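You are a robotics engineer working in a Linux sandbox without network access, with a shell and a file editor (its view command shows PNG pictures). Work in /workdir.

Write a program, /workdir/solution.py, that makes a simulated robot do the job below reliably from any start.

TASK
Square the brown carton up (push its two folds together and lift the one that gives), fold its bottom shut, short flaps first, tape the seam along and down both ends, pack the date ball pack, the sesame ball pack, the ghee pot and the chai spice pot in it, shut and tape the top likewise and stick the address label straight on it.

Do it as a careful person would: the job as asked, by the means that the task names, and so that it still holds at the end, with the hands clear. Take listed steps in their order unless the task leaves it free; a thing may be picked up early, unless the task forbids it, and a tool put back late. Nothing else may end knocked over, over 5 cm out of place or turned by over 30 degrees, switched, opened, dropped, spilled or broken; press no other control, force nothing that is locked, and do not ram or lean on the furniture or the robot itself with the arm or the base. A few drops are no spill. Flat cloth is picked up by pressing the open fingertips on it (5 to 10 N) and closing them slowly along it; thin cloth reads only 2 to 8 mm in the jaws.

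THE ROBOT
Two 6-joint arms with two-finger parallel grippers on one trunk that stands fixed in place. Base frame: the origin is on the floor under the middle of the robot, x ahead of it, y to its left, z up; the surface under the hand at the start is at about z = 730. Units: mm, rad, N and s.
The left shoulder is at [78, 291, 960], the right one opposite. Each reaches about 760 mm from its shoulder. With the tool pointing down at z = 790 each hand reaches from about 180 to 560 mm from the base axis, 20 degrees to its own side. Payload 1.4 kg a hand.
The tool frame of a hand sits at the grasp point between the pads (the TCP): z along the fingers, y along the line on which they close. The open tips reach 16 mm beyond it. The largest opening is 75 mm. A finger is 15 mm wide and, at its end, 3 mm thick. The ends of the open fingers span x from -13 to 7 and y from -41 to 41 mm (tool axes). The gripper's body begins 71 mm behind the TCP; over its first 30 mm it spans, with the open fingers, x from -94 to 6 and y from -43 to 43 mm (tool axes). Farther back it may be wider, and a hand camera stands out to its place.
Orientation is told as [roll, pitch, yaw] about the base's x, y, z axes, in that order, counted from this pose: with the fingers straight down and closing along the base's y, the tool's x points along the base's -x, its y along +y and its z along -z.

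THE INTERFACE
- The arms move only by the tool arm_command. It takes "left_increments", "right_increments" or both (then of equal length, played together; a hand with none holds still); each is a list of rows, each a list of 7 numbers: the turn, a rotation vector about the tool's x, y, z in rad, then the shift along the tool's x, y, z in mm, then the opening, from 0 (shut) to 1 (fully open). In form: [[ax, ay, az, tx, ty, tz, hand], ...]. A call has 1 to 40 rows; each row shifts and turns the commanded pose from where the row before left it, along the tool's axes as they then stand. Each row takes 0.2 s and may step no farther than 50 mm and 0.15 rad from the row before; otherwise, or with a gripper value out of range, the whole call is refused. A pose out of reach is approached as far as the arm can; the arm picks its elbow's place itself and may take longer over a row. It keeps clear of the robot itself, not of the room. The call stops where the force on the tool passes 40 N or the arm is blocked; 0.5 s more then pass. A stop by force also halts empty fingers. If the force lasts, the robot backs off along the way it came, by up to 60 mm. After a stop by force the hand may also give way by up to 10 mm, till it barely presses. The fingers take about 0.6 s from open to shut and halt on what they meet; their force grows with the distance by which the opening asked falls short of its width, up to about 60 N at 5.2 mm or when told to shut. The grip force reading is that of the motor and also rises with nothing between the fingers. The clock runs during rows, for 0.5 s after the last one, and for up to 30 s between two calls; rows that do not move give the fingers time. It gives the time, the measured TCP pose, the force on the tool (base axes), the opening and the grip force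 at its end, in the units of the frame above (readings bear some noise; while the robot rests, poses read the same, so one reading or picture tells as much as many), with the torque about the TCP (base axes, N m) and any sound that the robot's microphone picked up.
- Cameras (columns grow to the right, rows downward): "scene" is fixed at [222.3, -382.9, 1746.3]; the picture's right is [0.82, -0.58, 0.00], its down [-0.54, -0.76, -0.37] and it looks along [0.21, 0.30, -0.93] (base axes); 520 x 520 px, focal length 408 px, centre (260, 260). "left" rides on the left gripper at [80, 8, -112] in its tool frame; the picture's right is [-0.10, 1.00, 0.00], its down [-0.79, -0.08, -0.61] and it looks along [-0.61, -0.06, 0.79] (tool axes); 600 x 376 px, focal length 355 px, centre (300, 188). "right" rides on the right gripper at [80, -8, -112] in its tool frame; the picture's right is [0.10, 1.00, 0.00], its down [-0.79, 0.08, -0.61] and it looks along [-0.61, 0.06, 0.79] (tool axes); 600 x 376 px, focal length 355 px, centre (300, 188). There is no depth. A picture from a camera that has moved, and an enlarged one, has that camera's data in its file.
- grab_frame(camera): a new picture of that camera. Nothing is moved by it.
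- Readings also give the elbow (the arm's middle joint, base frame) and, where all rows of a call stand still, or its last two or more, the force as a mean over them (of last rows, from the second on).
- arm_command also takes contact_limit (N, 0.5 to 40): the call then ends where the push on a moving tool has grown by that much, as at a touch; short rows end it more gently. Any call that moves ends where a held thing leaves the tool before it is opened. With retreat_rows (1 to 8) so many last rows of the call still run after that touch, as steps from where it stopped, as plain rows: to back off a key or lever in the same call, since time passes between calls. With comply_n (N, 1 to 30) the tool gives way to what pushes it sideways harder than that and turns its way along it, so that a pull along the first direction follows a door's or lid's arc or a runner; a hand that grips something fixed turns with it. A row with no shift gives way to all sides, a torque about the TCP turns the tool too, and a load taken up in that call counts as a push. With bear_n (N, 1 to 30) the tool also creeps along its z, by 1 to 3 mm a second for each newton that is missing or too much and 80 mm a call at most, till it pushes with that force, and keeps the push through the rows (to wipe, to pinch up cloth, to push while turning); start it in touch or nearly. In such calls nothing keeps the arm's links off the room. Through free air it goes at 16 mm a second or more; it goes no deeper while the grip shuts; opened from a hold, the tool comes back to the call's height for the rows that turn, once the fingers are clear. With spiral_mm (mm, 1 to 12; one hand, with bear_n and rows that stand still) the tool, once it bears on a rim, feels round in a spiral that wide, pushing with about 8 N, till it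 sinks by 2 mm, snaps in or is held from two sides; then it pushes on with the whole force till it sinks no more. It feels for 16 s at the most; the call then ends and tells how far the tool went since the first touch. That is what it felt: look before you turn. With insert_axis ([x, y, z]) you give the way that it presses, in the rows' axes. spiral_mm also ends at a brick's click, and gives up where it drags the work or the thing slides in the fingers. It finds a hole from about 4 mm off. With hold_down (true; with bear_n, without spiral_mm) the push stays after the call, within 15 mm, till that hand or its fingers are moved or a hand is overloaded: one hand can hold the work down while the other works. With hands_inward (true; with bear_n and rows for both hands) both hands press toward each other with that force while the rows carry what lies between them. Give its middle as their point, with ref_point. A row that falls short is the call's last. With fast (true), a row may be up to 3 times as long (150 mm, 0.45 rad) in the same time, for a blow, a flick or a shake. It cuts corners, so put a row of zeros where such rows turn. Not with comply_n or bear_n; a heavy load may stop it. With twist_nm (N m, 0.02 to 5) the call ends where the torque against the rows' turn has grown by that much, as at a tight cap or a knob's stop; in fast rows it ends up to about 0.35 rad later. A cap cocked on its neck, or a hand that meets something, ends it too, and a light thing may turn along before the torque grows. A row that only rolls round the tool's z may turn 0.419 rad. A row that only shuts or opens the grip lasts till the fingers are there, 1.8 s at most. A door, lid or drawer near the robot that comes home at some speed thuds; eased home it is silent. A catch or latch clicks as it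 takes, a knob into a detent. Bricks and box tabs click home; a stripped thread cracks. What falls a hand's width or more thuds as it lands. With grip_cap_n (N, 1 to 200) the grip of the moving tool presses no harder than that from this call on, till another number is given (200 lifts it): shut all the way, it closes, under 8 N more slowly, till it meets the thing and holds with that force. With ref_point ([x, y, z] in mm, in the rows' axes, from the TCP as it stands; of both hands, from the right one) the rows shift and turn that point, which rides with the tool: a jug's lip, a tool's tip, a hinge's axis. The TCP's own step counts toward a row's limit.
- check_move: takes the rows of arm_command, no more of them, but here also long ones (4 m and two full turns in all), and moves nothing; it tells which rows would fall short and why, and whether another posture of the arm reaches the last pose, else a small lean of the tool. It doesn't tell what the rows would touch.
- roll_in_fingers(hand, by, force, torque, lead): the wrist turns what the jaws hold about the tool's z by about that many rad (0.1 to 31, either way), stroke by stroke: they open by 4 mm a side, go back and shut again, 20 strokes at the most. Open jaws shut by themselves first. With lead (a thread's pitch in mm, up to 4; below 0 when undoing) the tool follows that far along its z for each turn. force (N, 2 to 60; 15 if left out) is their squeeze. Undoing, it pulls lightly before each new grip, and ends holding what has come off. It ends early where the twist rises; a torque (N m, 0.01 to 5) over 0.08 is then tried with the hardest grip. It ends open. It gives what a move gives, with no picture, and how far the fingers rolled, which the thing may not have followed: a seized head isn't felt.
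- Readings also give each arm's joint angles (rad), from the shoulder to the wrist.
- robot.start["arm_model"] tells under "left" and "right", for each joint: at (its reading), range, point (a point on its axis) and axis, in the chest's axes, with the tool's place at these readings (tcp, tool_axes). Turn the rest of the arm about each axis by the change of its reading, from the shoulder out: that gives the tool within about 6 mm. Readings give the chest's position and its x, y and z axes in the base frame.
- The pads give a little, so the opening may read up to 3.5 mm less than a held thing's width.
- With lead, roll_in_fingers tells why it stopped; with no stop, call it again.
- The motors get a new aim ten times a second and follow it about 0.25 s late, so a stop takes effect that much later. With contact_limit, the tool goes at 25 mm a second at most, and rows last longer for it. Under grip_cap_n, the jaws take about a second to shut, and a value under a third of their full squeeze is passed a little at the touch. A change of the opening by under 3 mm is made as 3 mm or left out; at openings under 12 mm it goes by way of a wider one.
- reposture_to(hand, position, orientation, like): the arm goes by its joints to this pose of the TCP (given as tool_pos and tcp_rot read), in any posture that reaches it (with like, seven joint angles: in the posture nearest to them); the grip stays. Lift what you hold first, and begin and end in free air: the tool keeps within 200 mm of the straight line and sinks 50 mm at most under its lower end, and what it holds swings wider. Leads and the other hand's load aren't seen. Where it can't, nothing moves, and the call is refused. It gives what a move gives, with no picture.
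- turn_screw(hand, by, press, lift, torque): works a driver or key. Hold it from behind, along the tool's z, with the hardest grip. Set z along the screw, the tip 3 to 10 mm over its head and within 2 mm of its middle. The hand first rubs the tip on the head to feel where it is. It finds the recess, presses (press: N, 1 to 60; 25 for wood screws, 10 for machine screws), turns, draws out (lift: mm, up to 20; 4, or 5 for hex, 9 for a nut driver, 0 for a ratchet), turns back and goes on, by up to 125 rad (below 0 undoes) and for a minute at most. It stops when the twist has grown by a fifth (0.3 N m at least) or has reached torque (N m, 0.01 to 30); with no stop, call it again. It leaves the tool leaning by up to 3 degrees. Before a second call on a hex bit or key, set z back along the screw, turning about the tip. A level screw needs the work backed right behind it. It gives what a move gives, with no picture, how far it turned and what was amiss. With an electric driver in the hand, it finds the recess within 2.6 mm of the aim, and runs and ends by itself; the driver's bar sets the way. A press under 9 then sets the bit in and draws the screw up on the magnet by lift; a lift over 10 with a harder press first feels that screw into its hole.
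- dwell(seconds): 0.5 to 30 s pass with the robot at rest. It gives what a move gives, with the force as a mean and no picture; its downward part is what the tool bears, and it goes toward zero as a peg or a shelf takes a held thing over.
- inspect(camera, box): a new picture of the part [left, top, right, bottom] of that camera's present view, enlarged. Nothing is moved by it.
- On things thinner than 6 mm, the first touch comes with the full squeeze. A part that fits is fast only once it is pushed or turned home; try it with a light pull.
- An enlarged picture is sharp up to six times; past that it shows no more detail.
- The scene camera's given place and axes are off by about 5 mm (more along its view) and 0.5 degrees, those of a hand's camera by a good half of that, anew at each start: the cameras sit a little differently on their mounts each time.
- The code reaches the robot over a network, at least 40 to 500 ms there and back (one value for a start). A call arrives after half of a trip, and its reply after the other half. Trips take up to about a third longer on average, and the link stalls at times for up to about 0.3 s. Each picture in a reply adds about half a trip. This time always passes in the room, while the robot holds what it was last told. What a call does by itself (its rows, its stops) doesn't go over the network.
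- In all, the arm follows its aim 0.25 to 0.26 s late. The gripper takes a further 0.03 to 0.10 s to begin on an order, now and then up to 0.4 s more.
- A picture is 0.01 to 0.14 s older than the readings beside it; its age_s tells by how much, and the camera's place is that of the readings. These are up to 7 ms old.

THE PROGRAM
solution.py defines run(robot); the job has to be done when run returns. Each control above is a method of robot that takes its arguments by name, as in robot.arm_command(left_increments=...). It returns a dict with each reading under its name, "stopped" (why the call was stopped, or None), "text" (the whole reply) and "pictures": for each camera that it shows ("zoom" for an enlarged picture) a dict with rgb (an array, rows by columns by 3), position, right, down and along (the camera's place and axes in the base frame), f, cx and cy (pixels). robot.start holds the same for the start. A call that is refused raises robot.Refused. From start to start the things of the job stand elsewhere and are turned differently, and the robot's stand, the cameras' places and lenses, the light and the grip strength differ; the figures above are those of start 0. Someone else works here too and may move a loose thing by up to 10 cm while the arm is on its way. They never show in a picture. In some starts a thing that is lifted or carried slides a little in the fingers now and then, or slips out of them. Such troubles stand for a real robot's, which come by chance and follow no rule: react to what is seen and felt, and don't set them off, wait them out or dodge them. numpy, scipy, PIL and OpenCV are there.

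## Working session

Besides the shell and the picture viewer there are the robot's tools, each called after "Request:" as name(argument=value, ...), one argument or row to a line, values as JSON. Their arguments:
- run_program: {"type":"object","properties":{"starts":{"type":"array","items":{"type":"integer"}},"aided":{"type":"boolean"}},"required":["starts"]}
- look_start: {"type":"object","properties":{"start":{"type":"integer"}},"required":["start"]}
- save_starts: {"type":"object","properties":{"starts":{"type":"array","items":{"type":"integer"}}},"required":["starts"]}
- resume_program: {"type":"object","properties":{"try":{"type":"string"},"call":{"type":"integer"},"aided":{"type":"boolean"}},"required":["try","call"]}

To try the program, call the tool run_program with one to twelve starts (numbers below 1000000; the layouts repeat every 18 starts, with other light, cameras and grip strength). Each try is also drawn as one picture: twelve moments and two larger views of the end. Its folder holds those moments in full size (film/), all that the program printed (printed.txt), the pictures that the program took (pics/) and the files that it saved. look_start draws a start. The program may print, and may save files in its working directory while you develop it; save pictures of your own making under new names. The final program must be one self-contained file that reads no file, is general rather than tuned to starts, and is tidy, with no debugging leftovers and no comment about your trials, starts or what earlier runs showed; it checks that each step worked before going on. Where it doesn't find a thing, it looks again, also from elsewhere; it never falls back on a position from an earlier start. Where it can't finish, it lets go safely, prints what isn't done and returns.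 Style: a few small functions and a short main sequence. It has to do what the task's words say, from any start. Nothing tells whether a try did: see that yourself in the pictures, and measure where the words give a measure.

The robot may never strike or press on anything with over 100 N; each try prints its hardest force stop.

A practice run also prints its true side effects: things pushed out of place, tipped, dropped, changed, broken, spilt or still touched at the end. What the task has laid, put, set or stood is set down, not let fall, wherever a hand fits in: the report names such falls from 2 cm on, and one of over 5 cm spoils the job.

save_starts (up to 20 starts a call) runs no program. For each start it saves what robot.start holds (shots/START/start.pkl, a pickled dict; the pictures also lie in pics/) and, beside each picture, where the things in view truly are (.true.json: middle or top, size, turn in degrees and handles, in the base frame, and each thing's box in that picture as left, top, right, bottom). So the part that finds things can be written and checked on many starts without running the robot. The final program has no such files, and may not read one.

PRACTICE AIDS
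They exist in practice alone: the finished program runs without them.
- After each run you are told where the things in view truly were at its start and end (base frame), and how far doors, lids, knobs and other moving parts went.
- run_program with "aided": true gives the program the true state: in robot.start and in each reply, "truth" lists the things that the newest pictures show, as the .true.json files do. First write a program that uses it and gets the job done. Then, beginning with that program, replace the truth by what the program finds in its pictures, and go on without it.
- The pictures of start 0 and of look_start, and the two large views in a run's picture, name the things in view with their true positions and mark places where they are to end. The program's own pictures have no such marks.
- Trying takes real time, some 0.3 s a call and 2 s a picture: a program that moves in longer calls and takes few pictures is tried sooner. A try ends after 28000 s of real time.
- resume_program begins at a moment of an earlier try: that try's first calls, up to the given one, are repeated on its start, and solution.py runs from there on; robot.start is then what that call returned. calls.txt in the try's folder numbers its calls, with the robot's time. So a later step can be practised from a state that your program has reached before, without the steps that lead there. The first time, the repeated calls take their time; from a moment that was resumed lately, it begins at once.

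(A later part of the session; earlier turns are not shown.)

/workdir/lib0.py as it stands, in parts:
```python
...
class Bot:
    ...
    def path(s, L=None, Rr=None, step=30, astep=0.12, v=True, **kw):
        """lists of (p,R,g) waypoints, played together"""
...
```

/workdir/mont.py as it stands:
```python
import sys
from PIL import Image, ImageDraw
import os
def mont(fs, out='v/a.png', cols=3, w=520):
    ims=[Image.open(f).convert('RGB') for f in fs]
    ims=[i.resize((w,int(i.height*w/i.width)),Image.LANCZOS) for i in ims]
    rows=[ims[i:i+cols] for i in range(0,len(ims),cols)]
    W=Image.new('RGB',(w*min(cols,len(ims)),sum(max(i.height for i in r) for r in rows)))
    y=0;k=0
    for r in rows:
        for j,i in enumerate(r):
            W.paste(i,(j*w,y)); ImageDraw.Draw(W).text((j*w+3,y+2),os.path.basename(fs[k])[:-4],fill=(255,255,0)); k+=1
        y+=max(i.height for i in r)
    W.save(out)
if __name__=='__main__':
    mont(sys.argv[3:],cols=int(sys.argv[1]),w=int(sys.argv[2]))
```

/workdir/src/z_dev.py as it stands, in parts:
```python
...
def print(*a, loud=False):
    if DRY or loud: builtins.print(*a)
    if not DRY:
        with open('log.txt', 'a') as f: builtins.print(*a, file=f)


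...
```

View /workdir/v/a.png

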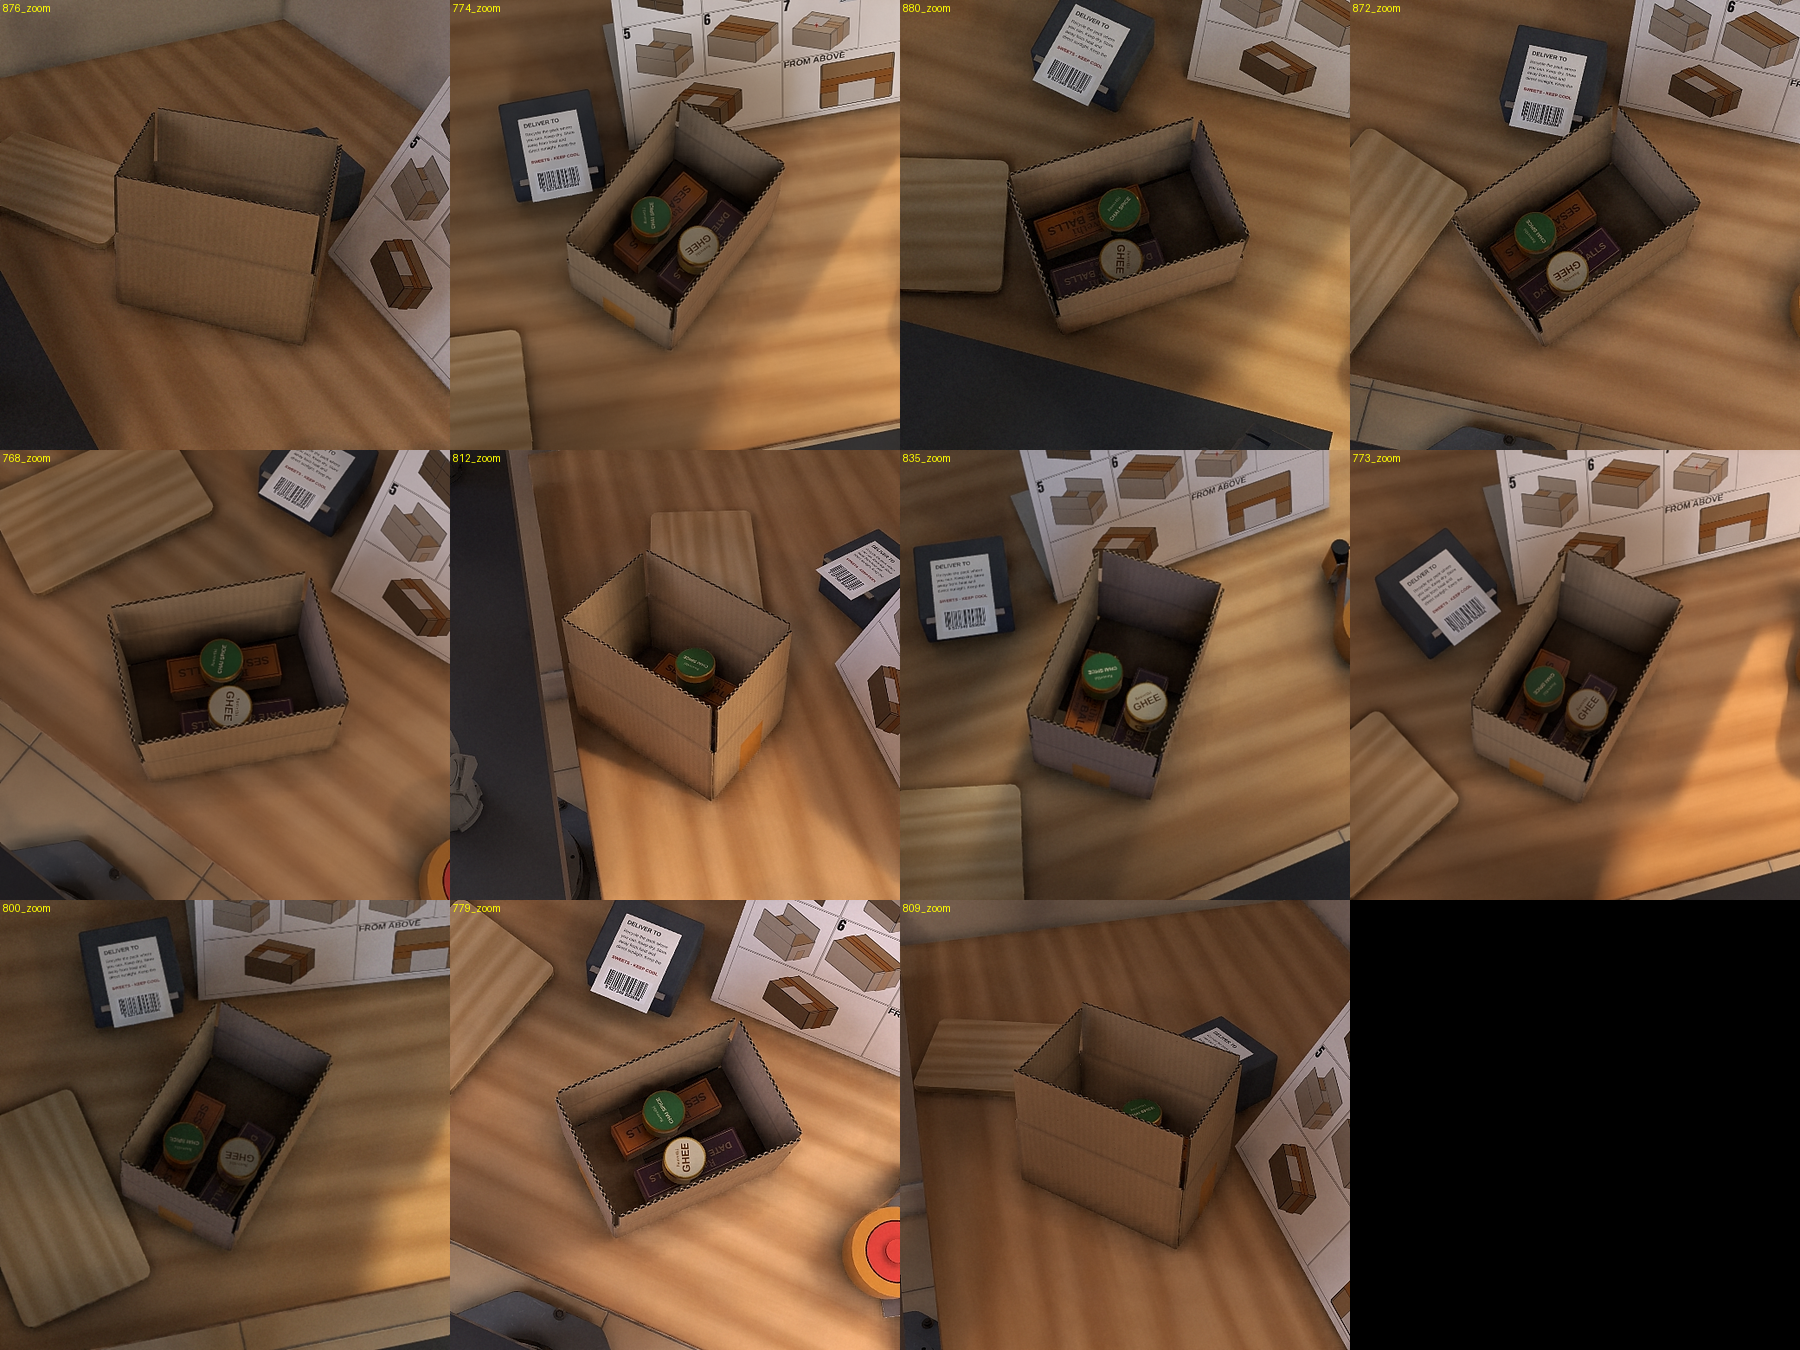

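Request:
run_program(
  starts=[1008,1020,1021,1022,1023,1024,1025,1026,1027,1031,1032,1035],
  aided=false,
)

```text
start 1008: the program ran to its end; ended at 2219 s after 1098 calls; force stops 0; side effects: none; picture: runs/124_start1008/film.png
truly, at the start (base frame, mm): brown carton middle [407.0, -113.0, 732.0], turned -91.0 degrees; date ball pack middle [558.0, 227.0, 761.0], turned -75.0 degrees; brown carton inside top [362.0, -112.0, 808.0], turned -91.0 degrees; sesame ball pack middle [476.0, 205.0, 761.0], turned -75.0 degrees; ghee pot middle [373.0, 224.0, 763.0], turned -75.0 degrees; chai spice pot middle [396.0, 137.0, 761.0], turned -75.0 degrees; address label middle [694.0, -15.0, 805.0], turned -72.0 degrees; brown carton front bottom flap middle [318.0, -112.0, 732.0], turned to 0.0 degrees (shut 90.0, open 0.0); brown carton left wall middle [408.0, -78.0, 738.0], turned to 2.0 degrees (shut 90.0, open 0.0); brown carton left bottom flap middle [323.0, -77.0, 738.0], turned to 0.0 degrees (shut 90.0, open 0.0); brown carton back wall middle [405.0, -263.0, 741.0], turned to 178.0 degrees (shut 90.0, open 0.0); brown carton back bottom flap middle [316.0, -262.0, 741.0], turned to 0.0 degrees (shut 90.0, open 0.0); brown carton front top flap middle [496.0, -115.0, 732.0], turned to 0.0 degrees (shut 90.0, open 0.0); brown carton left top flap middle [493.0, -79.0, 738.0], turned to 0.0 degrees (shut 90.0, open 0.0); brown carton right wall middle [404.0, -298.0, 734.0], turned to 2.0 degrees (shut 90.0, open 0.0); brown carton right bottom flap middle [319.0, -297.0, 734.0], turned to -0.0 degrees (shut 90.0, open 0.0)
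truly, at the end (base frame, mm): brown carton middle [502.0, -41.0, 782.0], turned -43.0 degrees; address label middle [467.0, -72.0, 835.0], turned -131.0 degrees; order board middle [461.0, 201.0, 736.0], turned -75.0 degrees; brown carton left wall middle [370.0, -24.0, 782.0], turned to 87.4 degrees (shut 90.0, open 0.0); brown carton left top flap middle [400.0, -49.0, 829.0], turned to 89.9 degrees (shut 90.0, open 0.0)
truly, parts that move: brown carton front bottom flap turns from 90 (shut) to 0 (open) degrees: 0 at the start, -2.3 to 90.7 on the way, 90 at the end; brown carton left wall turns from 90 (shut) to 0 (open) degrees: 2 at the start, 2 to 135 on the way, 87.4 at the end; brown carton left bottom flap turns from 90 (shut) to 0 (open) degrees: 0 at the start, 0 to 104.2 on the way, 89.7 at the end; brown carton back wall turns from 90 (shut) to 0 (open) degrees: 178 at the start, 45 to 178 on the way, 92.6 at the end; brown carton back bottom flap turns from 90 (shut) to 0 (open) degrees: 0 at the start, -1.6 to 90.3 on the way, 90 at the end; brown carton front top flap turns from 90 (shut) to 0 (open) degrees: 0 at the start, -2.8 to 90.3 on the way, 90.2 at the end; brown carton left top flap turns from 90 (shut) to 0 (open) degrees: 0 at the start, 0 to 100.9 on the way, 89.9 at the end; brown carton right wall turns from 90 (shut) to 0 (open) degrees: 2 at the start, 2 to 135 on the way, 87.4 at the end
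Trouble while trying to tape the top: the tape gun has slipped from the fingers
The carton is packed, taped and labelled.

start 1020: the program ran to its end; ended at 2246 s after 1173 calls; force stops 0; side effects: none; picture: runs/124_start1020/film.png
truly, at the start (base frame, mm): date ball pack middle [545.0, 310.0, 761.0], turned -17.0 degrees; brown carton inside top [459.0, -127.0, 808.0], turned -97.0 degrees; sesame ball pack middle [520.0, 229.0, 761.0], turned -17.0 degrees; ghee pot middle [448.0, 152.0, 763.0], turned -17.0 degrees; chai spice pot middle [534.0, 125.0, 761.0], turned -17.0 degrees; address label middle [716.0, 37.0, 805.0], turned -78.0 degrees; brown carton left bottom flap middle [423.0, -87.0, 738.0], turned to 0.0 degrees (shut 90.0, open 0.0); brown carton front bottom flap middle [415.0, -121.0, 732.0], turned to 0.0 degrees (shut 90.0, open 0.0); brown carton back bottom flap middle [396.0, -270.0, 741.0], turned to 0.0 degrees (shut 90.0, open 0.0); brown carton left wall middle [507.0, -97.0, 738.0], turned to 2.0 degrees (shut 90.0, open 0.0); brown carton right bottom flap middle [396.0, -306.0, 734.0], turned to -0.0 degrees (shut 90.0, open 0.0); brown carton back wall middle [484.0, -281.0, 741.0], turned to 178.0 degrees (shut 90.0, open 0.0); brown carton right wall middle [480.0, -316.0, 734.0], turned to 2.0 degrees (shut 90.0, open 0.0); brown carton left top flap middle [591.0, -108.0, 738.0], turned to 0.0 degrees (shut 90.0, open 0.0); brown carton front top flap middle [591.0, -143.0, 732.0], turned to 0.0 degrees (shut 90.0, open 0.0); order board middle [515.0, 215.0, 736.0], turned -17.0 degrees
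truly, at the end (base frame, mm): brown carton middle [507.0, -44.0, 782.0], turned -44.0 degrees; address label middle [464.0, -71.0, 835.0], turned -134.0 degrees; order board middle [515.0, 215.0, 736.0], turned -17.0 degrees; brown carton left wall middle [372.0, -21.0, 782.0], turned to 90.8 degrees (shut 90.0, open 0.0); brown carton left top flap middle [399.0, -48.0, 829.0], turned to 89.8 degrees (shut 90.0, open 0.0)
truly, parts that move: brown carton left bottom flap turns from 90 (shut) to 0 (open) degrees: 0 at the start, 0 to 103.3 on the way, 89.7 at the end; brown carton front bottom flap turns from 90 (shut) to 0 (open) degrees: 0 at the start, -3.7 to 90.9 on the way, 90 at the end; brown carton back bottom flap turns from 90 (shut) to 0 (open) degrees: 0 at the start, -2.4 to 90.3 on the way, 90 at the end; brown carton left wall turns from 90 (shut) to 0 (open) degrees: 2 at the start, 2 to 135 on the way, 90.8 at the end; brown carton right bottom flap turns from 90 (shut) to 0 (open) degrees: -0 at the start, -0 to 153.8 on the way, 89.7 at the end; brown carton back wall turns from 90 (shut) to 0 (open) degrees: 178 at the start, 45 to 178 on the way, 89.2 at the end; brown carton right wall turns from 90 (shut) to 0 (open) degrees: 2 at the start, 2 to 135 on the way, 90.8 at the end; brown carton left top flap turns from 90 (shut) to 0 (open) degrees: 0 at the start, 0 to 105.4 on the way, 89.8 at the end
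Trouble while trying to fold the top shut: a short flap does not stay down
The carton is packed, taped and labelled.

start 1021: the program ran to its end; ended at 2163 s after 1256 calls; force stops 0; side effects: none; picture: runs/124_start1021/film.png
truly, at the start (base frame, mm): brown carton middle [442.0, -160.0, 732.0], turned -64.0 degrees; date ball pack middle [489.0, 282.0, 761.0], turned -15.0 degrees; brown carton inside top [402.0, -180.0, 808.0], turned -64.0 degrees; sesame ball pack middle [467.0, 200.0, 761.0], turned -15.0 degrees; ghee pot middle [399.0, 119.0, 763.0], turned -15.0 degrees; chai spice pot middle [486.0, 96.0, 761.0], turned -15.0 degrees; address label middle [648.0, -33.0, 805.0], turned -97.0 degrees; brown carton left bottom flap middle [350.0, -166.0, 738.0], turned to 0.0 degrees (shut 90.0, open 0.0); brown carton front bottom flap middle [362.0, -199.0, 732.0], turned to 0.0 degrees (shut 90.0, open 0.0); brown carton left wall middle [427.0, -129.0, 738.0], turned to 2.0 degrees (shut 90.0, open 0.0); brown carton left top flap middle [503.0, -92.0, 738.0], turned to 0.0 degrees (shut 90.0, open 0.0); brown carton back bottom flap middle [427.0, -334.0, 741.0], turned to 0.0 degrees (shut 90.0, open 0.0); brown carton front top flap middle [522.0, -122.0, 732.0], turned to 0.0 degrees (shut 90.0, open 0.0); brown carton back wall middle [507.0, -295.0, 741.0], turned to 178.0 degrees (shut 90.0, open 0.0); brown carton back top flap middle [587.0, -257.0, 741.0], turned to 0.0 degrees (shut 90.0, open 0.0); order board middle [464.0, 185.0, 736.0], turned -15.0 degrees
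truly, at the end (base frame, mm): brown carton middle [503.0, -53.0, 782.0], turned -46.0 degrees; address label middle [468.0, -84.0, 835.0], turned -135.0 degrees; order board middle [464.0, 185.0, 736.0], turned -15.0 degrees; brown carton left wall middle [370.0, -26.0, 782.0], turned to 90.4 degrees (shut 90.0, open 0.0); brown carton left top flap middle [396.0, -54.0, 829.0], turned to 89.8 degrees (shut 90.0, open 0.0)
truly, parts that move: brown carton left bottom flap turns from 90 (shut) to 0 (open) degrees: 0 at the start, 0 to 105.5 on the way, 89.7 at the end; brown carton front bottom flap turns from 90 (shut) to 0 (open) degrees: 0 at the start, -4.4 to 90.6 on the way, 90 at the end; brown carton left wall turns from 90 (shut) to 0 (open) degrees: 2 at the start, 2 to 135 on the way, 90.4 at the end; brown carton left top flap turns from 90 (shut) to 0 (open) degrees: 0 at the start, 0 to 103.8 on the way, 89.8 at the end; brown carton back bottom flap turns from 90 (shut) to 0 (open) degrees: 0 at the start, -2.6 to 90.3 on the way, 90 at the end; brown carton front top flap turns from 90 (shut) to 0 (open) degrees: 0 at the start, -0.8 to 90.3 on the way, 90.2 at the end; brown carton back wall turns from 90 (shut) to 0 (open) degrees: 178 at the start, 45 to 178 on the way, 89.6 at the end; brown carton back top flap turns from 90 (shut) to 0 (open) degrees: 0 at the start, -2.1 to 90.3 on the way, 89.9 at the end
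Trouble while trying to fold the top shut: a hand is held up
Trouble while trying to tape the top: the tape gun has slipped from the fingers
The carton is packed, taped and labelled.

start 1022: the program ran to its end; ended at 2266 s after 1236 calls; force stops 0; side effects: none; picture: runs/124_start1022/film.png
truly, at the start (base frame, mm): brown carton middle [504.0, -93.0, 732.0], turned -77.0 degrees; date ball pack middle [522.0, 321.0, 761.0], turned -16.0 degrees; brown carton inside top [461.0, -103.0, 808.0], turned -77.0 degrees; sesame ball pack middle [499.0, 239.0, 761.0], turned -16.0 degrees; ghee pot middle [429.0, 161.0, 763.0], turned -16.0 degrees; chai spice pot middle [516.0, 136.0, 761.0], turned -16.0 degrees; address label middle [694.0, 30.0, 805.0], turned -79.0 degrees; brown carton left bottom flap middle [414.0, -78.0, 738.0], turned to 0.0 degrees (shut 90.0, open 0.0); brown carton front bottom flap middle [418.0, -113.0, 732.0], turned to 0.0 degrees (shut 90.0, open 0.0); brown carton left wall middle [496.0, -59.0, 738.0], turned to 2.0 degrees (shut 90.0, open 0.0); order board middle [495.0, 225.0, 736.0], turned -16.0 degrees; brown carton back bottom flap middle [452.0, -259.0, 741.0], turned to 0.0 degrees (shut 90.0, open 0.0); brown carton right bottom flap middle [464.0, -293.0, 734.0], turned to -0.0 degrees (shut 90.0, open 0.0); brown carton back wall middle [539.0, -239.0, 741.0], turned to 178.0 degrees (shut 90.0, open 0.0); brown carton left top flap middle [579.0, -39.0, 738.0], turned to 0.0 degrees (shut 90.0, open 0.0); brown carton front top flap middle [591.0, -73.0, 732.0], turned to 0.0 degrees (shut 90.0, open 0.0)
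truly, at the end (base frame, mm): brown carton middle [498.0, -32.0, 782.0], turned -44.0 degrees; address label middle [463.0, -64.0, 835.0], turned -135.0 degrees; order board middle [494.0, 225.0, 736.0], turned -16.0 degrees; brown carton left wall middle [366.0, -12.0, 782.0], turned to 87.5 degrees (shut 90.0, open 0.0); brown carton left top flap middle [395.0, -37.0, 829.0], turned to 89.9 degrees (shut 90.0, open 0.0); brown carton front top flap middle [471.0, -59.0, 833.0], turned to 90.2 degrees (shut 90.0, open 0.0)
truly, parts that move: brown carton left bottom flap turns from 90 (shut) to 0 (open) degrees: 0 at the start, 0 to 114.8 on the way, 89.7 at the end; brown carton front bottom flap turns from 90 (shut) to 0 (open) degrees: 0 at the start, -3.1 to 90.5 on the way, 90 at the end; brown carton left wall turns from 90 (shut) to 0 (open) degrees: 2 at the start, 2 to 135 on the way, 87.5 at the end; brown carton back bottom flap turns from 90 (shut) to 0 (open) degrees: 0 at the start, -2.8 to 90.3 on the way, 90 at the end; brown carton right bottom flap turns from 90 (shut) to 0 (open) degrees: -0 at the start, -0 to 154.8 on the way, 89.7 at the end; brown carton back wall turns from 90 (shut) to 0 (open) degrees: 178 at the start, 45 to 178 on the way, 92.5 at the end; brown carton left top flap turns from 90 (shut) to 0 (open) degrees: 0 at the start, 0 to 97.9 on the way, 89.9 at the end; brown carton front top flap turns from 90 (shut) to 0 (open) degrees: 0 at the start, -0.3 to 90.3 on the way, 90.2 at the end
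Trouble while trying to square the carton up: the fold slips from the fingers
Trouble while trying to square the carton up: the fold slips from the fingers
Trouble while trying to square the carton up: the fold slips from the fingers
Trouble while trying to tape the bottom: the tape is not heard to run
Trouble while trying to pack the sesame ball pack: the sesame ball pack does not go down
Trouble while trying to pack the ghee pot: the ghee pot has slipped from the fingers
The carton is packed, taped and labelled.

start 1023: the program ran to its end; ended at 2121 s after 1109 calls; force stops 0; side effects: none; picture: runs/124_start1023/film.png
truly, at the start (base frame, mm): date ball pack middle [400.0, 287.0, 761.0], turned 41.0 degrees; brown carton inside top [440.0, -116.0, 808.0], turned -89.0 degrees; sesame ball pack middle [455.0, 222.0, 761.0], turned 41.0 degrees; ghee pot middle [483.0, 121.0, 763.0], turned 41.0 degrees; chai spice pot middle [551.0, 180.0, 761.0], turned 41.0 degrees; address label middle [718.0, 19.0, 805.0], turned -75.0 degrees; brown carton left bottom flap middle [399.0, -82.0, 738.0], turned to 0.0 degrees (shut 90.0, open 0.0); brown carton front bottom flap middle [396.0, -117.0, 732.0], turned to 0.0 degrees (shut 90.0, open 0.0); brown carton back bottom flap middle [398.0, -267.0, 741.0], turned to 0.0 degrees (shut 90.0, open 0.0); brown carton left wall middle [484.0, -80.0, 738.0], turned to 2.0 degrees (shut 90.0, open 0.0); brown carton back wall middle [487.0, -265.0, 741.0], turned to 178.0 degrees (shut 90.0, open 0.0); brown carton left top flap middle [569.0, -79.0, 738.0], turned to 0.0 degrees (shut 90.0, open 0.0); brown carton front top flap middle [573.0, -114.0, 732.0], turned to 0.0 degrees (shut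 90.0, open 0.0); brown carton back top flap middle [576.0, -264.0, 741.0], turned to 0.0 degrees (shut 90.0, open 0.0); order board middle [465.0, 211.0, 736.0], turned 41.0 degrees; red tape gun middle [505.0, -447.0, 759.0], turned -9.0 degrees
truly, at the end (base frame, mm): brown carton middle [495.0, -47.0, 782.0], turned -44.0 degrees; address label middle [459.0, -77.0, 835.0], turned -134.0 degrees; order board middle [465.0, 211.0, 736.0], turned 41.0 degrees; brown carton left wall middle [360.0, -24.0, 782.0], turned to 90.5 degrees (shut 90.0, open 0.0); brown carton left top flap middle [387.0, -51.0, 829.0], turned to 89.9 degrees (shut 90.0, open 0.0)
truly, parts that move: brown carton left bottom flap turns from 90 (shut) to 0 (open) degrees: 0 at the start, 0 to 102.3 on the way, 89.7 at the end; brown carton front bottom flap turns from 90 (shut) to 0 (open) degrees: 0 at the start, -3.1 to 90.5 on the way, 90 at the end; brown carton back bottom flap turns from 90 (shut) to 0 (open) degrees: 0 at the start, -2.7 to 90.3 on the way, 90 at the end; brown carton left wall turns from 90 (shut) to 0 (open) degrees: 2 at the start, 2 to 135 on the way, 90.5 at the end; brown carton back wall turns from 90 (shut) to 0 (open) degrees: 178 at the start, 45 to 178 on the way, 89.5 at the end; brown carton left top flap turns from 90 (shut) to 0 (open) degrees: 0 at the start, 0 to 105.7 on the way, 89.9 at the end; brown carton front top flap turns from 90 (shut) to 0 (open) degrees: 0 at the start, -0.4 to 90.3 on the way, 90.2 at the end; brown carton back top flap turns from 90 (shut) to 0 (open) degrees: 0 at the start, -1 to 90.3 on the way, 89.8 at the end
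The carton is packed, taped and labelled.

start 1024: the program ran to its end; ended at 2944 s after 1486 calls; force stops 0; side effects: none; picture: runs/124_start1024/film.png
truly, at the start (base frame, mm): brown carton middle [393.0, -279.0, 732.0], turned -104.0 degrees; date ball pack middle [405.0, 150.0, 761.0], turned 22.0 degrees; brown carton inside top [350.0, -268.0, 808.0], turned -104.0 degrees; sesame ball pack middle [437.0, 71.0, 761.0], turned 22.0 degrees; ghee pot middle [432.0, -34.0, 763.0], turned 22.0 degrees; chai spice pot middle [515.0, 1.0, 761.0], turned 22.0 degrees; address label middle [634.0, -97.0, 805.0], turned -101.0 degrees; brown carton left bottom flap middle [319.0, -224.0, 738.0], turned to 0.0 degrees (shut 90.0, open 0.0); brown carton front bottom flap middle [307.0, -257.0, 732.0], turned to 0.0 degrees (shut 90.0, open 0.0); brown carton left wall middle [401.0, -245.0, 738.0], turned to 2.0 degrees (shut 90.0, open 0.0); brown carton left top flap middle [484.0, -265.0, 738.0], turned to 0.0 degrees (shut 90.0, open 0.0); brown carton front top flap middle [479.0, -300.0, 732.0], turned to 0.0 degrees (shut 90.0, open 0.0); brown carton back bottom flap middle [270.0, -403.0, 741.0], turned to 0.0 degrees (shut 90.0, open 0.0); brown carton back wall middle [357.0, -424.0, 741.0], turned to 178.0 degrees (shut 90.0, open 0.0); order board middle [443.0, 57.0, 736.0], turned 22.0 degrees; brown carton back top flap middle [443.0, -446.0, 741.0], turned to 0.0 degrees (shut 90.0, open 0.0)
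truly, at the end (base frame, mm): brown carton middle [538.0, -189.0, 782.0], turned -55.0 degrees; address label middle [493.0, -209.0, 835.0], turned -147.0 degrees; order board middle [443.0, 58.0, 736.0], turned 22.0 degrees
truly, parts that move: brown carton left bottom flap turns from 90 (shut) to 0 (open) degrees: 0 at the start, 0 to 116 on the way, 89.7 at the end; brown carton front bottom flap turns from 90 (shut) to 0 (open) degrees: 0 at the start, -1.9 to 91 on the way, 90 at the end; brown carton left wall turns from 90 (shut) to 0 (open) degrees: 2 at the start, 2 to 135 on the way, 90.1 at the end; brown carton left top flap turns from 90 (shut) to 0 (open) degrees: 0 at the start, 0 to 110.8 on the way, 89.8 at the end; brown carton front top flap turns from 90 (shut) to 0 (open) degrees: 0 at the start, -0.3 to 90.3 on the way, 90.1 at the end; brown carton back bottom flap turns from 90 (shut) to 0 (open) degrees: 0 at the start, -0.9 to 90.3 on the way, 90 at the end; brown carton back wall turns from 90 (shut) to 0 (open) degrees: 178 at the start, 45 to 178 on the way, 89.9 at the end; brown carton back top flap turns from 90 (shut) to 0 (open) degrees: 0 at the start, -1.8 to 90.7 on the way, 89.8 at the end
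Trouble while trying to tape the bottom: the tape is not heard to run
Trouble while trying to tape the bottom: the tape is not heard to run
Trouble while trying to tape the bottom: the roller does not get round the edge
Trouble while trying to turn the carton over: it does not stand that way up
Trouble while trying to turn the carton over: it does not stand that way up
The carton is packed, taped and labelled.

start 1025: the program ran to its end; ended at 2587 s after 1354 calls; force stops 0; side effects: none; picture: runs/124_start1025/film.png
truly, at the start (base frame, mm): brown carton middle [480.0, -203.0, 732.0], turned -85.0 degrees; date ball pack middle [356.0, 173.0, 761.0], turned 39.0 degrees; brown carton inside top [436.0, -207.0, 808.0], turned -85.0 degrees; sesame ball pack middle [410.0, 107.0, 761.0], turned 39.0 degrees; ghee pot middle [434.0, 5.0, 763.0], turned 39.0 degrees; chai spice pot middle [504.0, 62.0, 761.0], turned 39.0 degrees; address label middle [663.0, -50.0, 805.0], turned -102.0 degrees; order board middle [419.0, 96.0, 736.0], turned 39.0 degrees; brown carton left bottom flap middle [393.0, -175.0, 738.0], turned to 0.0 degrees (shut 90.0, open 0.0); brown carton front bottom flap middle [392.0, -210.0, 732.0], turned to 0.0 degrees (shut 90.0, open 0.0); brown carton left wall middle [477.0, -168.0, 738.0], turned to 2.0 degrees (shut 90.0, open 0.0); brown carton back bottom flap middle [404.0, -360.0, 741.0], turned to 0.0 degrees (shut 90.0, open 0.0); brown carton back wall middle [493.0, -353.0, 741.0], turned to 178.0 degrees (shut 90.0, open 0.0); brown carton left top flap middle [562.0, -161.0, 738.0], turned to 0.0 degrees (shut 90.0, open 0.0); brown carton front top flap middle [569.0, -196.0, 732.0],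 turned to 0.0 degrees (shut 90.0, open 0.0); brown carton back top flap middle [581.0, -345.0, 741.0], turned to 0.0 degrees (shut 90.0, open 0.0)
truly, at the end (base frame, mm): brown carton middle [498.0, -165.0, 782.0], turned -54.0 degrees; address label middle [457.0, -187.0, 835.0], turned -144.0 degrees; order board middle [419.0, 96.0, 736.0], turned 39.0 degrees
truly, parts that move: brown carton left bottom flap turns from 90 (shut) to 0 (open) degrees: 0 at the start, 0 to 106.4 on the way, 89.7 at the end; brown carton front bottom flap turns from 90 (shut) to 0 (open) degrees: 0 at the start, -2.3 to 90.5 on the way, 90 at the end; brown carton left wall turns from 90 (shut) to 0 (open) degrees: 2 at the start, 2 to 135 on the way, 90 at the end; brown carton back bottom flap turns from 90 (shut) to 0 (open) degrees: 0 at the start, -1.5 to 90.3 on the way, 90 at the end; brown carton back wall turns from 90 (shut) to 0 (open) degrees: 178 at the start, 45 to 178 on the way, 90 at the end; brown carton left top flap turns from 90 (shut) to 0 (open) degrees: 0 at the start, 0 to 103.6 on the way, 89.8 at the end; brown carton front top flap turns from 90 (shut) to 0 (open) degrees: 0 at the start, -0.1 to 90.3 on the way, 90.1 at the end; brown carton back top flap turns from 90 (shut) to 0 (open) degrees: 0 at the start, -3.6 to 90.3 on the way, 89.8 at the end
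Trouble while trying to square the carton up: the fold slips from the fingers
Trouble while trying to tape the bottom: the tape is not heard to run
The carton is packed, taped and labelled.

start 1026: the program ran to its end; ended at 2825 s after 1382 calls; force stops 0; side effects: none; picture: runs/124_start1026/film.png
truly, at the start (base frame, mm): brown carton middle [407.0, -113.0, 732.0], turned -91.0 degrees; date ball pack middle [558.0, 227.0, 761.0], turned -75.0 degrees; brown carton inside top [362.0, -112.0, 808.0], turned -91.0 degrees; sesame ball pack middle [476.0, 205.0, 761.0], turned -75.0 degrees; ghee pot middle [373.0, 224.0, 763.0], turned -75.0 degrees; chai spice pot middle [396.0, 137.0, 761.0], turned -75.0 degrees; address label middle [694.0, -15.0, 805.0], turned -72.0 degrees; brown carton left bottom flap middle [323.0, -77.0, 738.0], turned to 0.0 degrees (shut 90.0, open 0.0); brown carton front bottom flap middle [318.0, -112.0, 732.0], turned to 0.0 degrees (shut 90.0, open 0.0); brown carton left wall middle [408.0, -78.0, 738.0], turned to 2.0 degrees (shut 90.0, open 0.0); brown carton back bottom flap middle [316.0, -262.0, 741.0], turned to 0.0 degrees (shut 90.0, open 0.0); brown carton left top flap middle [493.0, -79.0, 738.0], turned to 0.0 degrees (shut 90.0, open 0.0); brown carton back wall middle [405.0, -263.0, 741.0], turned to 178.0 degrees (shut 90.0, open 0.0); brown carton front top flap middle [496.0, -115.0, 732.0], turned to 0.0 degrees (shut 90.0, open 0.0); order board middle [461.0, 201.0, 736.0], turned -75.0 degrees; brown carton back top flap middle [493.0, -265.0, 741.0], turned to 0.0 degrees (shut 90.0, open 0.0)
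truly, at the end (base frame, mm): brown carton middle [497.0, -33.0, 782.0], turned -47.0 degrees; address label middle [457.0, -65.0, 835.0], turned -136.0 degrees; order board middle [461.0, 201.0, 736.0], turned -75.0 degrees; brown carton left wall middle [367.0, -6.0, 782.0], turned to 87.5 degrees (shut 90.0, open 0.0); brown carton left top flap middle [394.0, -33.0, 829.0], turned to 89.8 degrees (shut 90.0, open 0.0); brown carton front top flap middle [469.0, -59.0, 833.0], turned to 90.2 degrees (shut 90.0, open 0.0)
truly, parts that move: brown carton left bottom flap turns from 90 (shut) to 0 (open) degrees: 0 at the start, 0 to 105.3 on the way, 89.7 at the end; brown carton front bottom flap turns from 90 (shut) to 0 (open) degrees: 0 at the start, -3.8 to 90.5 on the way, 90 at the end; brown carton left wall turns from 90 (shut) to 0 (open) degrees: 2 at the start, 2 to 135 on the way, 87.5 at the end; brown carton back bottom flap turns from 90 (shut) to 0 (open) degrees: 0 at the start, -2.9 to 90.3 on the way, 90 at the end; brown carton left top flap turns from 90 (shut) to 0 (open) degrees: 0 at the start, 0 to 97.8 on the way, 89.8 at the end; brown carton back wall turns from 90 (shut) to 0 (open) degrees: 178 at the start, 45 to 178 on the way, 92.5 at the end; brown carton front top flap turns from 90 (shut) to 0 (open) degrees: 0 at the start, -0.6 to 90.3 on the way, 90.2 at the end; brown carton back top flap turns from 90 (shut) to 0 (open) degrees: 0 at the start, -2.6 to 90.6 on the way, 89.8 at the end
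Trouble while trying to tape the bottom: the tape is not heard to run
Trouble while trying to tape the bottom: the tape is not heard to run
The carton is packed, taped and labelled.

start 1027: the program ran to its end; ended at 2154 s after 1151 calls; force stops 0; side effects: none; picture: runs/124_start1027/film.png
truly, at the start (base frame, mm): brown carton middle [327.0, -235.0, 732.0], turned -92.0 degrees; date ball pack middle [380.0, 35.0, 761.0], turned -148.0 degrees; brown carton inside top [282.0, -233.0, 808.0], turned -92.0 degrees; sesame ball pack middle [335.0, 106.0, 761.0], turned -148.0 degrees; ghee pot middle [322.0, 211.0, 763.0], turned -148.0 degrees; chai spice pot middle [246.0, 163.0, 761.0], turned -148.0 degrees; address label middle [587.0, -53.0, 805.0], turned -93.0 degrees; order board middle [327.0, 119.0, 736.0], turned -148.0 degrees; brown carton left bottom flap middle [243.0, -196.0, 738.0], turned to 0.0 degrees (shut 90.0, open 0.0); brown carton left wall middle [328.0, -199.0, 738.0], turned to 2.0 degrees (shut 90.0, open 0.0); brown carton front bottom flap middle [238.0, -231.0, 732.0], turned to 0.0 degrees (shut 90.0, open 0.0); brown carton left top flap middle [413.0, -202.0, 738.0], turned to 0.0 degrees (shut 90.0, open 0.0); brown carton front top flap middle [416.0, -238.0, 732.0], turned to 0.0 degrees (shut 90.0, open 0.0); brown carton back bottom flap middle [233.0, -381.0, 741.0], turned to 0.0 degrees (shut 90.0, open 0.0); brown carton back wall middle [322.0, -384.0, 741.0], turned to 178.0 degrees (shut 90.0, open 0.0); brown carton back top flap middle [410.0, -388.0, 741.0], turned to 0.0 degrees (shut 90.0, open 0.0)
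truly, at the end (base frame, mm): brown carton middle [469.0, -213.0, 782.0], turned -57.0 degrees; address label middle [425.0, -235.0, 835.0], turned -149.0 degrees; order board middle [327.0, 119.0, 736.0], turned -148.0 degrees; red tape gun middle [326.0, -612.0, 759.0], turned 10.0 degrees
truly, parts that move: brown carton left bottom flap turns from 90 (shut) to 0 (open) degrees: 0 at the start, 0 to 103.8 on the way, 89.7 at the end; brown carton left wall turns from 90 (shut) to 0 (open) degrees: 2 at the start, 2 to 135 on the way, 90.4 at the end; brown carton front bottom flap turns from 90 (shut) to 0 (open) degrees: 0 at the start, -1.7 to 90.6 on the way, 90 at the end; brown carton left top flap turns from 90 (shut) to 0 (open) degrees: 0 at the start, 0 to 105.6 on the way, 89.7 at the end; brown carton front top flap turns from 90 (shut) to 0 (open) degrees: 0 at the start, 0 to 90.3 on the way, 90 at the end; brown carton back bottom flap turns from 90 (shut) to 0 (open) degrees: 0 at the start, -1.1 to 90.3 on the way, 90 at the end; brown carton back wall turns from 90 (shut) to 0 (open) degrees: 178 at the start, 45 to 178 on the way, 89.6 at the end; brown carton back top flap turns from 90 (shut) to 0 (open) degrees: 0 at the start, -1.2 to 90.3 on the way, 89.8 at the end
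Trouble while trying to lay the carton ready: it has gone out of square
The carton is packed, taped and labelled.

start 1031: the program ran to its end; ended at 2572 s after 1319 calls; force stops 0; side effects: none; picture: runs/124_start1031/film.png
truly, at the start (base frame, mm): date ball pack middle [667.0, 157.0, 761.0], turned -115.0 degrees; brown carton inside top [427.0, -162.0, 808.0], turned -95.0 degrees; sesame ball pack middle [590.0, 194.0, 761.0], turned -115.0 degrees; ghee pot middle [523.0, 275.0, 763.0], turned -115.0 degrees; chai spice pot middle [485.0, 193.0, 761.0], turned -115.0 degrees; address label middle [744.0, -23.0, 805.0], turned -88.0 degrees; brown carton left bottom flap middle [390.0, -124.0, 738.0], turned to 0.0 degrees (shut 90.0, open 0.0); brown carton front bottom flap middle [383.0, -158.0, 732.0], turned to 0.0 degrees (shut 90.0, open 0.0); brown carton left wall middle [475.0, -132.0, 738.0], turned to 2.0 degrees (shut 90.0, open 0.0); brown carton back bottom flap middle [369.0, -307.0, 741.0], turned to 0.0 degrees (shut 90.0, open 0.0); brown carton right bottom flap middle [370.0, -343.0, 734.0], turned to -0.0 degrees (shut 90.0, open 0.0); brown carton back wall middle [458.0, -316.0, 741.0], turned to 178.0 degrees (shut 90.0, open 0.0); brown carton left top flap middle [559.0, -140.0, 738.0], turned to 0.0 degrees (shut 90.0, open 0.0); brown carton front top flap middle [560.0, -175.0, 732.0], turned to 0.0 degrees (shut 90.0, open 0.0); brown carton right wall middle [454.0, -351.0, 734.0], turned to 2.0 degrees (shut 90.0, open 0.0); brown carton back top flap middle [546.0, -324.0, 741.0], turned to 0.0 degrees (shut 90.0, open 0.0)
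truly, at the end (base frame, mm): brown carton middle [502.0, -46.0, 782.0], turned -44.0 degrees; address label middle [457.0, -76.0, 835.0], turned -134.0 degrees; order board middle [576.0, 200.0, 736.0], turned -115.0 degrees; brown carton left wall middle [367.0, -24.0, 782.0], turned to 90.5 degrees (shut 90.0, open 0.0); brown carton left top flap middle [395.0, -51.0, 829.0], turned to 89.8 degrees (shut 90.0, open 0.0)
truly, parts that move: brown carton left bottom flap turns from 90 (shut) to 0 (open) degrees: 0 at the start, 0 to 107 on the way, 89.7 at the end; brown carton front bottom flap turns from 90 (shut) to 0 (open) degrees: 0 at the start, -4.2 to 90.7 on the way, 90 at the end; brown carton left wall turns from 90 (shut) to 0 (open) degrees: 2 at the start, 2 to 135 on the way, 90.5 at the end; brown carton back bottom flap turns from 90 (shut) to 0 (open) degrees: 0 at the start, -4 to 90.3 on the way, 90 at the end; brown carton right bottom flap turns from 90 (shut) to 0 (open) degrees: -0 at the start, -0 to 154.5 on the way, 89.7 at the end; brown carton back wall turns from 90 (shut) to 0 (open) degrees: 178 at the start, 45 to 178 on the way, 89.5 at the end; brown carton left top flap turns from 90 (shut) to 0 (open) degrees: 0 at the start, -0.5 to 106.4 on the way, 89.8 at the end; brown carton front top flap turns from 90 (shut) to 0 (open) degrees: 0 at the start, -2.3 to 90.3 on the way, 90.1 at the end
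Trouble while trying to fold the bottom shut: a hand is held up
Trouble while trying to fold the top shut: a long flap has not folded
The carton is packed, taped and labelled.

start 1032: the program ran to its end; ended at 2179 s after 1112 calls; force stops 0; side effects: none; picture: runs/124_start1032/film.png
truly, at the start (base frame, mm): date ball pack middle [455.0, 229.0, 761.0], turned -12.0 degrees; brown carton inside top [306.0, -179.0, 808.0], turned -81.0 degrees; sesame ball pack middle [437.0, 146.0, 761.0], turned -12.0 degrees; ghee pot middle [373.0, 62.0, 763.0], turned -12.0 degrees; chai spice pot middle [462.0, 43.0, 761.0], turned -12.0 degrees; address label middle [635.0, -10.0, 805.0], turned -70.0 degrees; brown carton left wall middle [344.0, -137.0, 738.0], turned to 2.0 degrees (shut 90.0, open 0.0); brown carton left bottom flap middle [261.0, -151.0, 738.0], turned to 0.0 degrees (shut 90.0, open 0.0); brown carton front bottom flap middle [262.0, -187.0, 732.0], turned to 0.0 degrees (shut 90.0, open 0.0); brown carton left top flap middle [428.0, -123.0, 738.0], turned to 0.0 degrees (shut 90.0, open 0.0); brown carton front top flap middle [438.0, -157.0, 732.0], turned to 0.0 degrees (shut 90.0, open 0.0); brown carton back wall middle [375.0, -320.0, 741.0], turned to 178.0 degrees (shut 90.0, open 0.0); brown carton back bottom flap middle [287.0, -334.0, 741.0], turned to 0.0 degrees (shut 90.0, open 0.0); brown carton back top flap middle [462.0, -305.0, 741.0], turned to 0.0 degrees (shut 90.0, open 0.0); order board middle [434.0, 131.0, 736.0], turned -12.0 degrees; carton leaflet middle [657.0, -322.0, 863.0], turned -88.0 degrees
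truly, at the end (base frame, mm): brown carton middle [487.0, -144.0, 782.0], turned -56.0 degrees; address label middle [451.0, -165.0, 835.0], turned -146.0 degrees; order board middle [434.0, 131.0, 736.0], turned -12.0 degrees
truly, parts that move: brown carton left wall turns from 90 (shut) to 0 (open) degrees: 2 at the start, 2 to 135 on the way, 90.5 at the end; brown carton left bottom flap turns from 90 (shut) to 0 (open) degrees: 0 at the start, 0 to 104.7 on the way, 89.7 at the end; brown carton front bottom flap turns from 90 (shut) to 0 (open) degrees: 0 at the start, -2.8 to 90.6 on the way, 90 at the end; brown carton left top flap turns from 90 (shut) to 0 (open) degrees: 0 at the start, 0 to 103.1 on the way, 89.8 at the end; brown carton front top flap turns from 90 (shut) to 0 (open) degrees: 0 at the start, -1.8 to 90.3 on the way, 90.1 at the end; brown carton back wall turns from 90 (shut) to 0 (open) degrees: 178 at the start, 45 to 178 on the way, 89.5 at the end; brown carton back bottom flap turns from 90 (shut) to 0 (open) degrees: 0 at the start, -1.4 to 90.3 on the way, 90 at the end; brown carton back top flap turns from 90 (shut) to 0 (open) degrees: 0 at the start, -1.9 to 90.4 on the way, 89.8 at the end
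Trouble while trying to fold the bottom shut: a hand is held up
The carton is packed, taped and labelled.

start 1035: the program ran to its end; ended at 1949 s after 1046 calls; force stops 0; side effects: none; picture: runs/124_start1035/film.png
truly, at the start (base frame, mm): date ball pack middle [329.0, 112.0, 761.0], turned 102.0 degrees; brown carton inside top [368.0, -255.0, 808.0], turned -75.0 degrees; sesame ball pack middle [412.0, 130.0, 761.0], turned 102.0 degrees; ghee pot middle [515.0, 107.0, 763.0], turned 102.0 degrees; chai spice pot middle [495.0, 195.0, 761.0], turned 102.0 degrees; address label middle [679.0, -27.0, 805.0], turned -90.0 degrees; brown carton left wall middle [402.0, -209.0, 738.0], turned to 2.0 degrees (shut 90.0, open 0.0); brown carton left bottom flap middle [320.0, -232.0, 738.0], turned to 0.0 degrees (shut 90.0, open 0.0); brown carton front bottom flap middle [325.0, -266.0, 732.0], turned to 0.0 degrees (shut 90.0, open 0.0); brown carton left top flap middle [484.0, -187.0, 738.0], turned to 0.0 degrees (shut 90.0, open 0.0); brown carton front top flap middle [497.0, -220.0, 732.0], turned to 0.0 degrees (shut 90.0, open 0.0); brown carton back wall middle [450.0, -388.0, 741.0], turned to 178.0 degrees (shut 90.0, open 0.0); brown carton back bottom flap middle [365.0, -411.0, 741.0], turned to 0.0 degrees (shut 90.0, open 0.0); brown carton back top flap middle [536.0, -365.0, 741.0], turned to 0.0 degrees (shut 90.0, open 0.0); order board middle [427.0, 134.0, 736.0], turned 102.0 degrees; carton leaflet middle [745.0, -327.0, 863.0], turned -95.0 degrees
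truly, at the end (base frame, mm): brown carton middle [491.0, -41.0, 782.0], turned -45.0 degrees; address label middle [454.0, -75.0, 835.0], turned -134.0 degrees; order board middle [427.0, 134.0, 736.0], turned 102.0 degrees; brown carton left wall middle [359.0, -20.0, 782.0], turned to 87.4 degrees (shut 90.0, open 0.0); brown carton left top flap middle [388.0, -46.0, 829.0], turned to 89.8 degrees (shut 90.0, open 0.0); brown carton front top flap middle [464.0, -69.0, 833.0], turned to 90.2 degrees (shut 90.0, open 0.0)
truly, parts that move: brown carton left wall turns from 90 (shut) to 0 (open) degrees: 2 at the start, 2 to 135 on the way, 87.4 at the end; brown carton left bottom flap turns from 90 (shut) to 0 (open) degrees: 0 at the start, 0 to 103.4 on the way, 89.7 at the end; brown carton front bottom flap turns from 90 (shut) to 0 (open) degrees: 0 at the start, -2.7 to 90.6 on the way, 90 at the end; brown carton left top flap turns from 90 (shut) to 0 (open) degrees: 0 at the start, 0 to 97.8 on the way, 89.8 at the end; brown carton front top flap turns from 90 (shut) to 0 (open) degrees: 0 at the start, -1.1 to 90.3 on the way, 90.2 at the end; brown carton back wall turns from 90 (shut) to 0 (open) degrees: 178 at the start, 45 to 178 on the way, 92.6 at the end; brown carton back bottom flap turns from 90 (shut) to 0 (open) degrees: 0 at the start, -1.9 to 90.3 on the way, 90 at the end; brown carton back top flap turns from 90 (shut) to 0 (open) degrees: 0 at the start, -2 to 90.5 on the way, 89.9 at the end
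The carton is packed, taped and labelled.
```

```bash
cd /workdir; cmp solution.py final_v3.py && echo same; python3 mont.py 4 480 $(for s in 08 20 21 22 23 24 25 26 27 31 32 35; do ls runs/124_start10$s/pics/*zoom.png | sort -t/ -k4 -n | tail -1; done); python3 - <<'E'
import glob,os
for s in (1008,1020,1021,1022,1023,1024,1025,1026,1027,1031,1032,1035):
    fs=sorted((int(os.path.basename(f).split('_')[0]),os.path.basename(f).split('_')[1][0]) for f in glob.glob(f'/workdir/runs/124_start{s}/pics/*.png'))
    print(s,' '.join(f'{n}{k}' if k=='z' else k for n,k in fs if n>420))
E
```

```text
same
1008 444z 445z 450z r 465z l 550z l r 573z 574z 579z l 611z 615z l 647z 683z 688z l r 704z 708z l 740z 744z l 772z 779z l r 820z 825z l 898z 899z 904z l r 920z 924z r 943z 947z r 952z r 970z l 1061z r 1083z r 1086z 1091z l 1160z 1161z 1162z 1163z
1020 476z 477z 481z r 495z l 592z l r 617z 618z 622z l 653z 657z l 691z 713z 718z l 747z 751z l 782z 788z l r 848z 854z 859z l r 874z 881z l r 932z 937z l 1002z 1003z 1008z l r 1023z 1027z r 1042z l 1136z r 1159z r 1162z 1166z l 1235z 1236z 1237z 1238z
1021 485z 486z 490z r 509z l 603z l r 628z 629z 633z l 666z 670z l 703z 728z 732z l 764z 768z l 771z 772z 775z l 781z l 813z 820z l r 871z 876z l 949z 950z 955z l r 971z 976z l r 1012z 1016z l 1086z 1087z 1091z r 1110z 1114z r 1119z r 1133z l 1223z r 1242z r 1245z 1249z l 1317z 1318z 1319z 1320z
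1022 472z 476z l 547z 548z 552z r 569z l 604z 609z r 624z l 719z l r 742z 743z 747z l 776z 780z l 818z 822z l 855z 887z 891z l 908z 912z l 943z 947z l 976z 983z l r 1037z 1041z l 1107z 1108z 1112z r 1126z l 1207z r 1226z r 1229z 1233z l 1297z 1298z 1299z 1300z
1023 469z 470z 476z l r 490z 494z r 508z l 594z l r 619z 620z 624z l 653z 657z l 689z 712z 718z l r 732z 736z l 764z 768z l 796z 803z l r 857z 861z l 933z 934z 939z l r 954z 959z l r 974z 978z r 990z l 1078z r 1100z r 1103z 1108z l 1171z 1172z 1173z 1174z
1024 467z 468z 472z r 488z l 526z 531z l r 547z 551z r 567z l 604z 608z r 624z l 734z 740z l r 755z 759z r 773z l 877z l r 884z l r 891z l r 906z 915z l r 937z 947z l r 969z 970z 975z l r 991z 995z l 1028z 1032z l 1069z 1092z 1096z l 1125z 1129z l 1159z 1166z l r 1181z 1187z l r 1235z 1239z l 1319z 1320z 1325z l r 1340z 1344z r 1359z l 1453z r 1476z r 1479z 1483z l 1554z 1555z 1556z 1557z
1025 474z 475z 480z r 494z l 649z 654z l r 661z l r 678z 682z r 696z l 789z l r 812z 813z 818z l r 833z 837z l 874z 878z l 920z 944z 948z l 979z 983z l 1010z 1015z l r 1028z 1035z l r 1082z 1086z l 1180z 1181z 1186z l r 1201z 1206z l r 1222z 1226z r 1238z l 1321z r 1341z r 1345z 1349z l 1419z 1420z 1421z 1422z
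1026 432z 433z 438z r 456z l 557z 563z l r 578z 582z r 599z l 738z 744z l r 751z l r 758z l r 775z 779z r 794z l 896z l r 903z l r 927z 928z 933z l 968z 972z l 1007z 1038z 1042z l 1070z 1074z l 1108z 1115z l r 1167z 1171z l 1231z 1232z 1236z r 1249z l 1348z r 1372z r 1375z 1379z l 1446z 1447z 1448z 1449z
1027 495z 496z 501z l r 515z 519z r 536z l 622z l r 646z 647z 653z l r 667z 671z l 704z 708z l 739z 763z 767z l 794z 798z l 824z 830z l r 845z 851z l r 903z 907z l 988z 989z 994z l r 1008z 1012z r 1025z l 1115z r 1136z r 1140z 1144z l 1213z 1214z 1215z 1216z
1031 426z 432z l r 473z 477z l 544z 545z 549z r 563z l 659z l r 683z 684z 689z l r 704z 708z l 749z 753z l 758z l 797z 820z 824z l 851z 855z l 885z 891z l r 949z 953z l 1024z 1029z 1030z 1035z l r 1050z 1054z l 1155z 1156z 1161z l r 1176z 1180z r 1192z l 1287z r 1308z r 1311z 1315z l 1384z 1385z 1386z 1387z
1032 470z 471z 476z l r 491z 495z r 507z l 594z l r 618z 619z 625z l r 640z 644z l 680z 684z l 721z 745z 749z l 779z 783z l 813z 818z l r 831z 838z l r 884z 889z l 967z 968z 973z l r 987z 992z r 1004z l 1082z r 1103z r 1106z 1110z l 1174z 1175z 1176z 1177z
1035 462z 463z 467z r 480z l 574z l r 582z l r 606z 607z 612z l 639z 643z l 674z 702z 706z l 736z 740z l 774z 781z l r 827z 832z l 901z 902z 906z r 918z l 1012z r 1034z r 1038z 1043z l 1106z 1107z 1108z 1109z
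```

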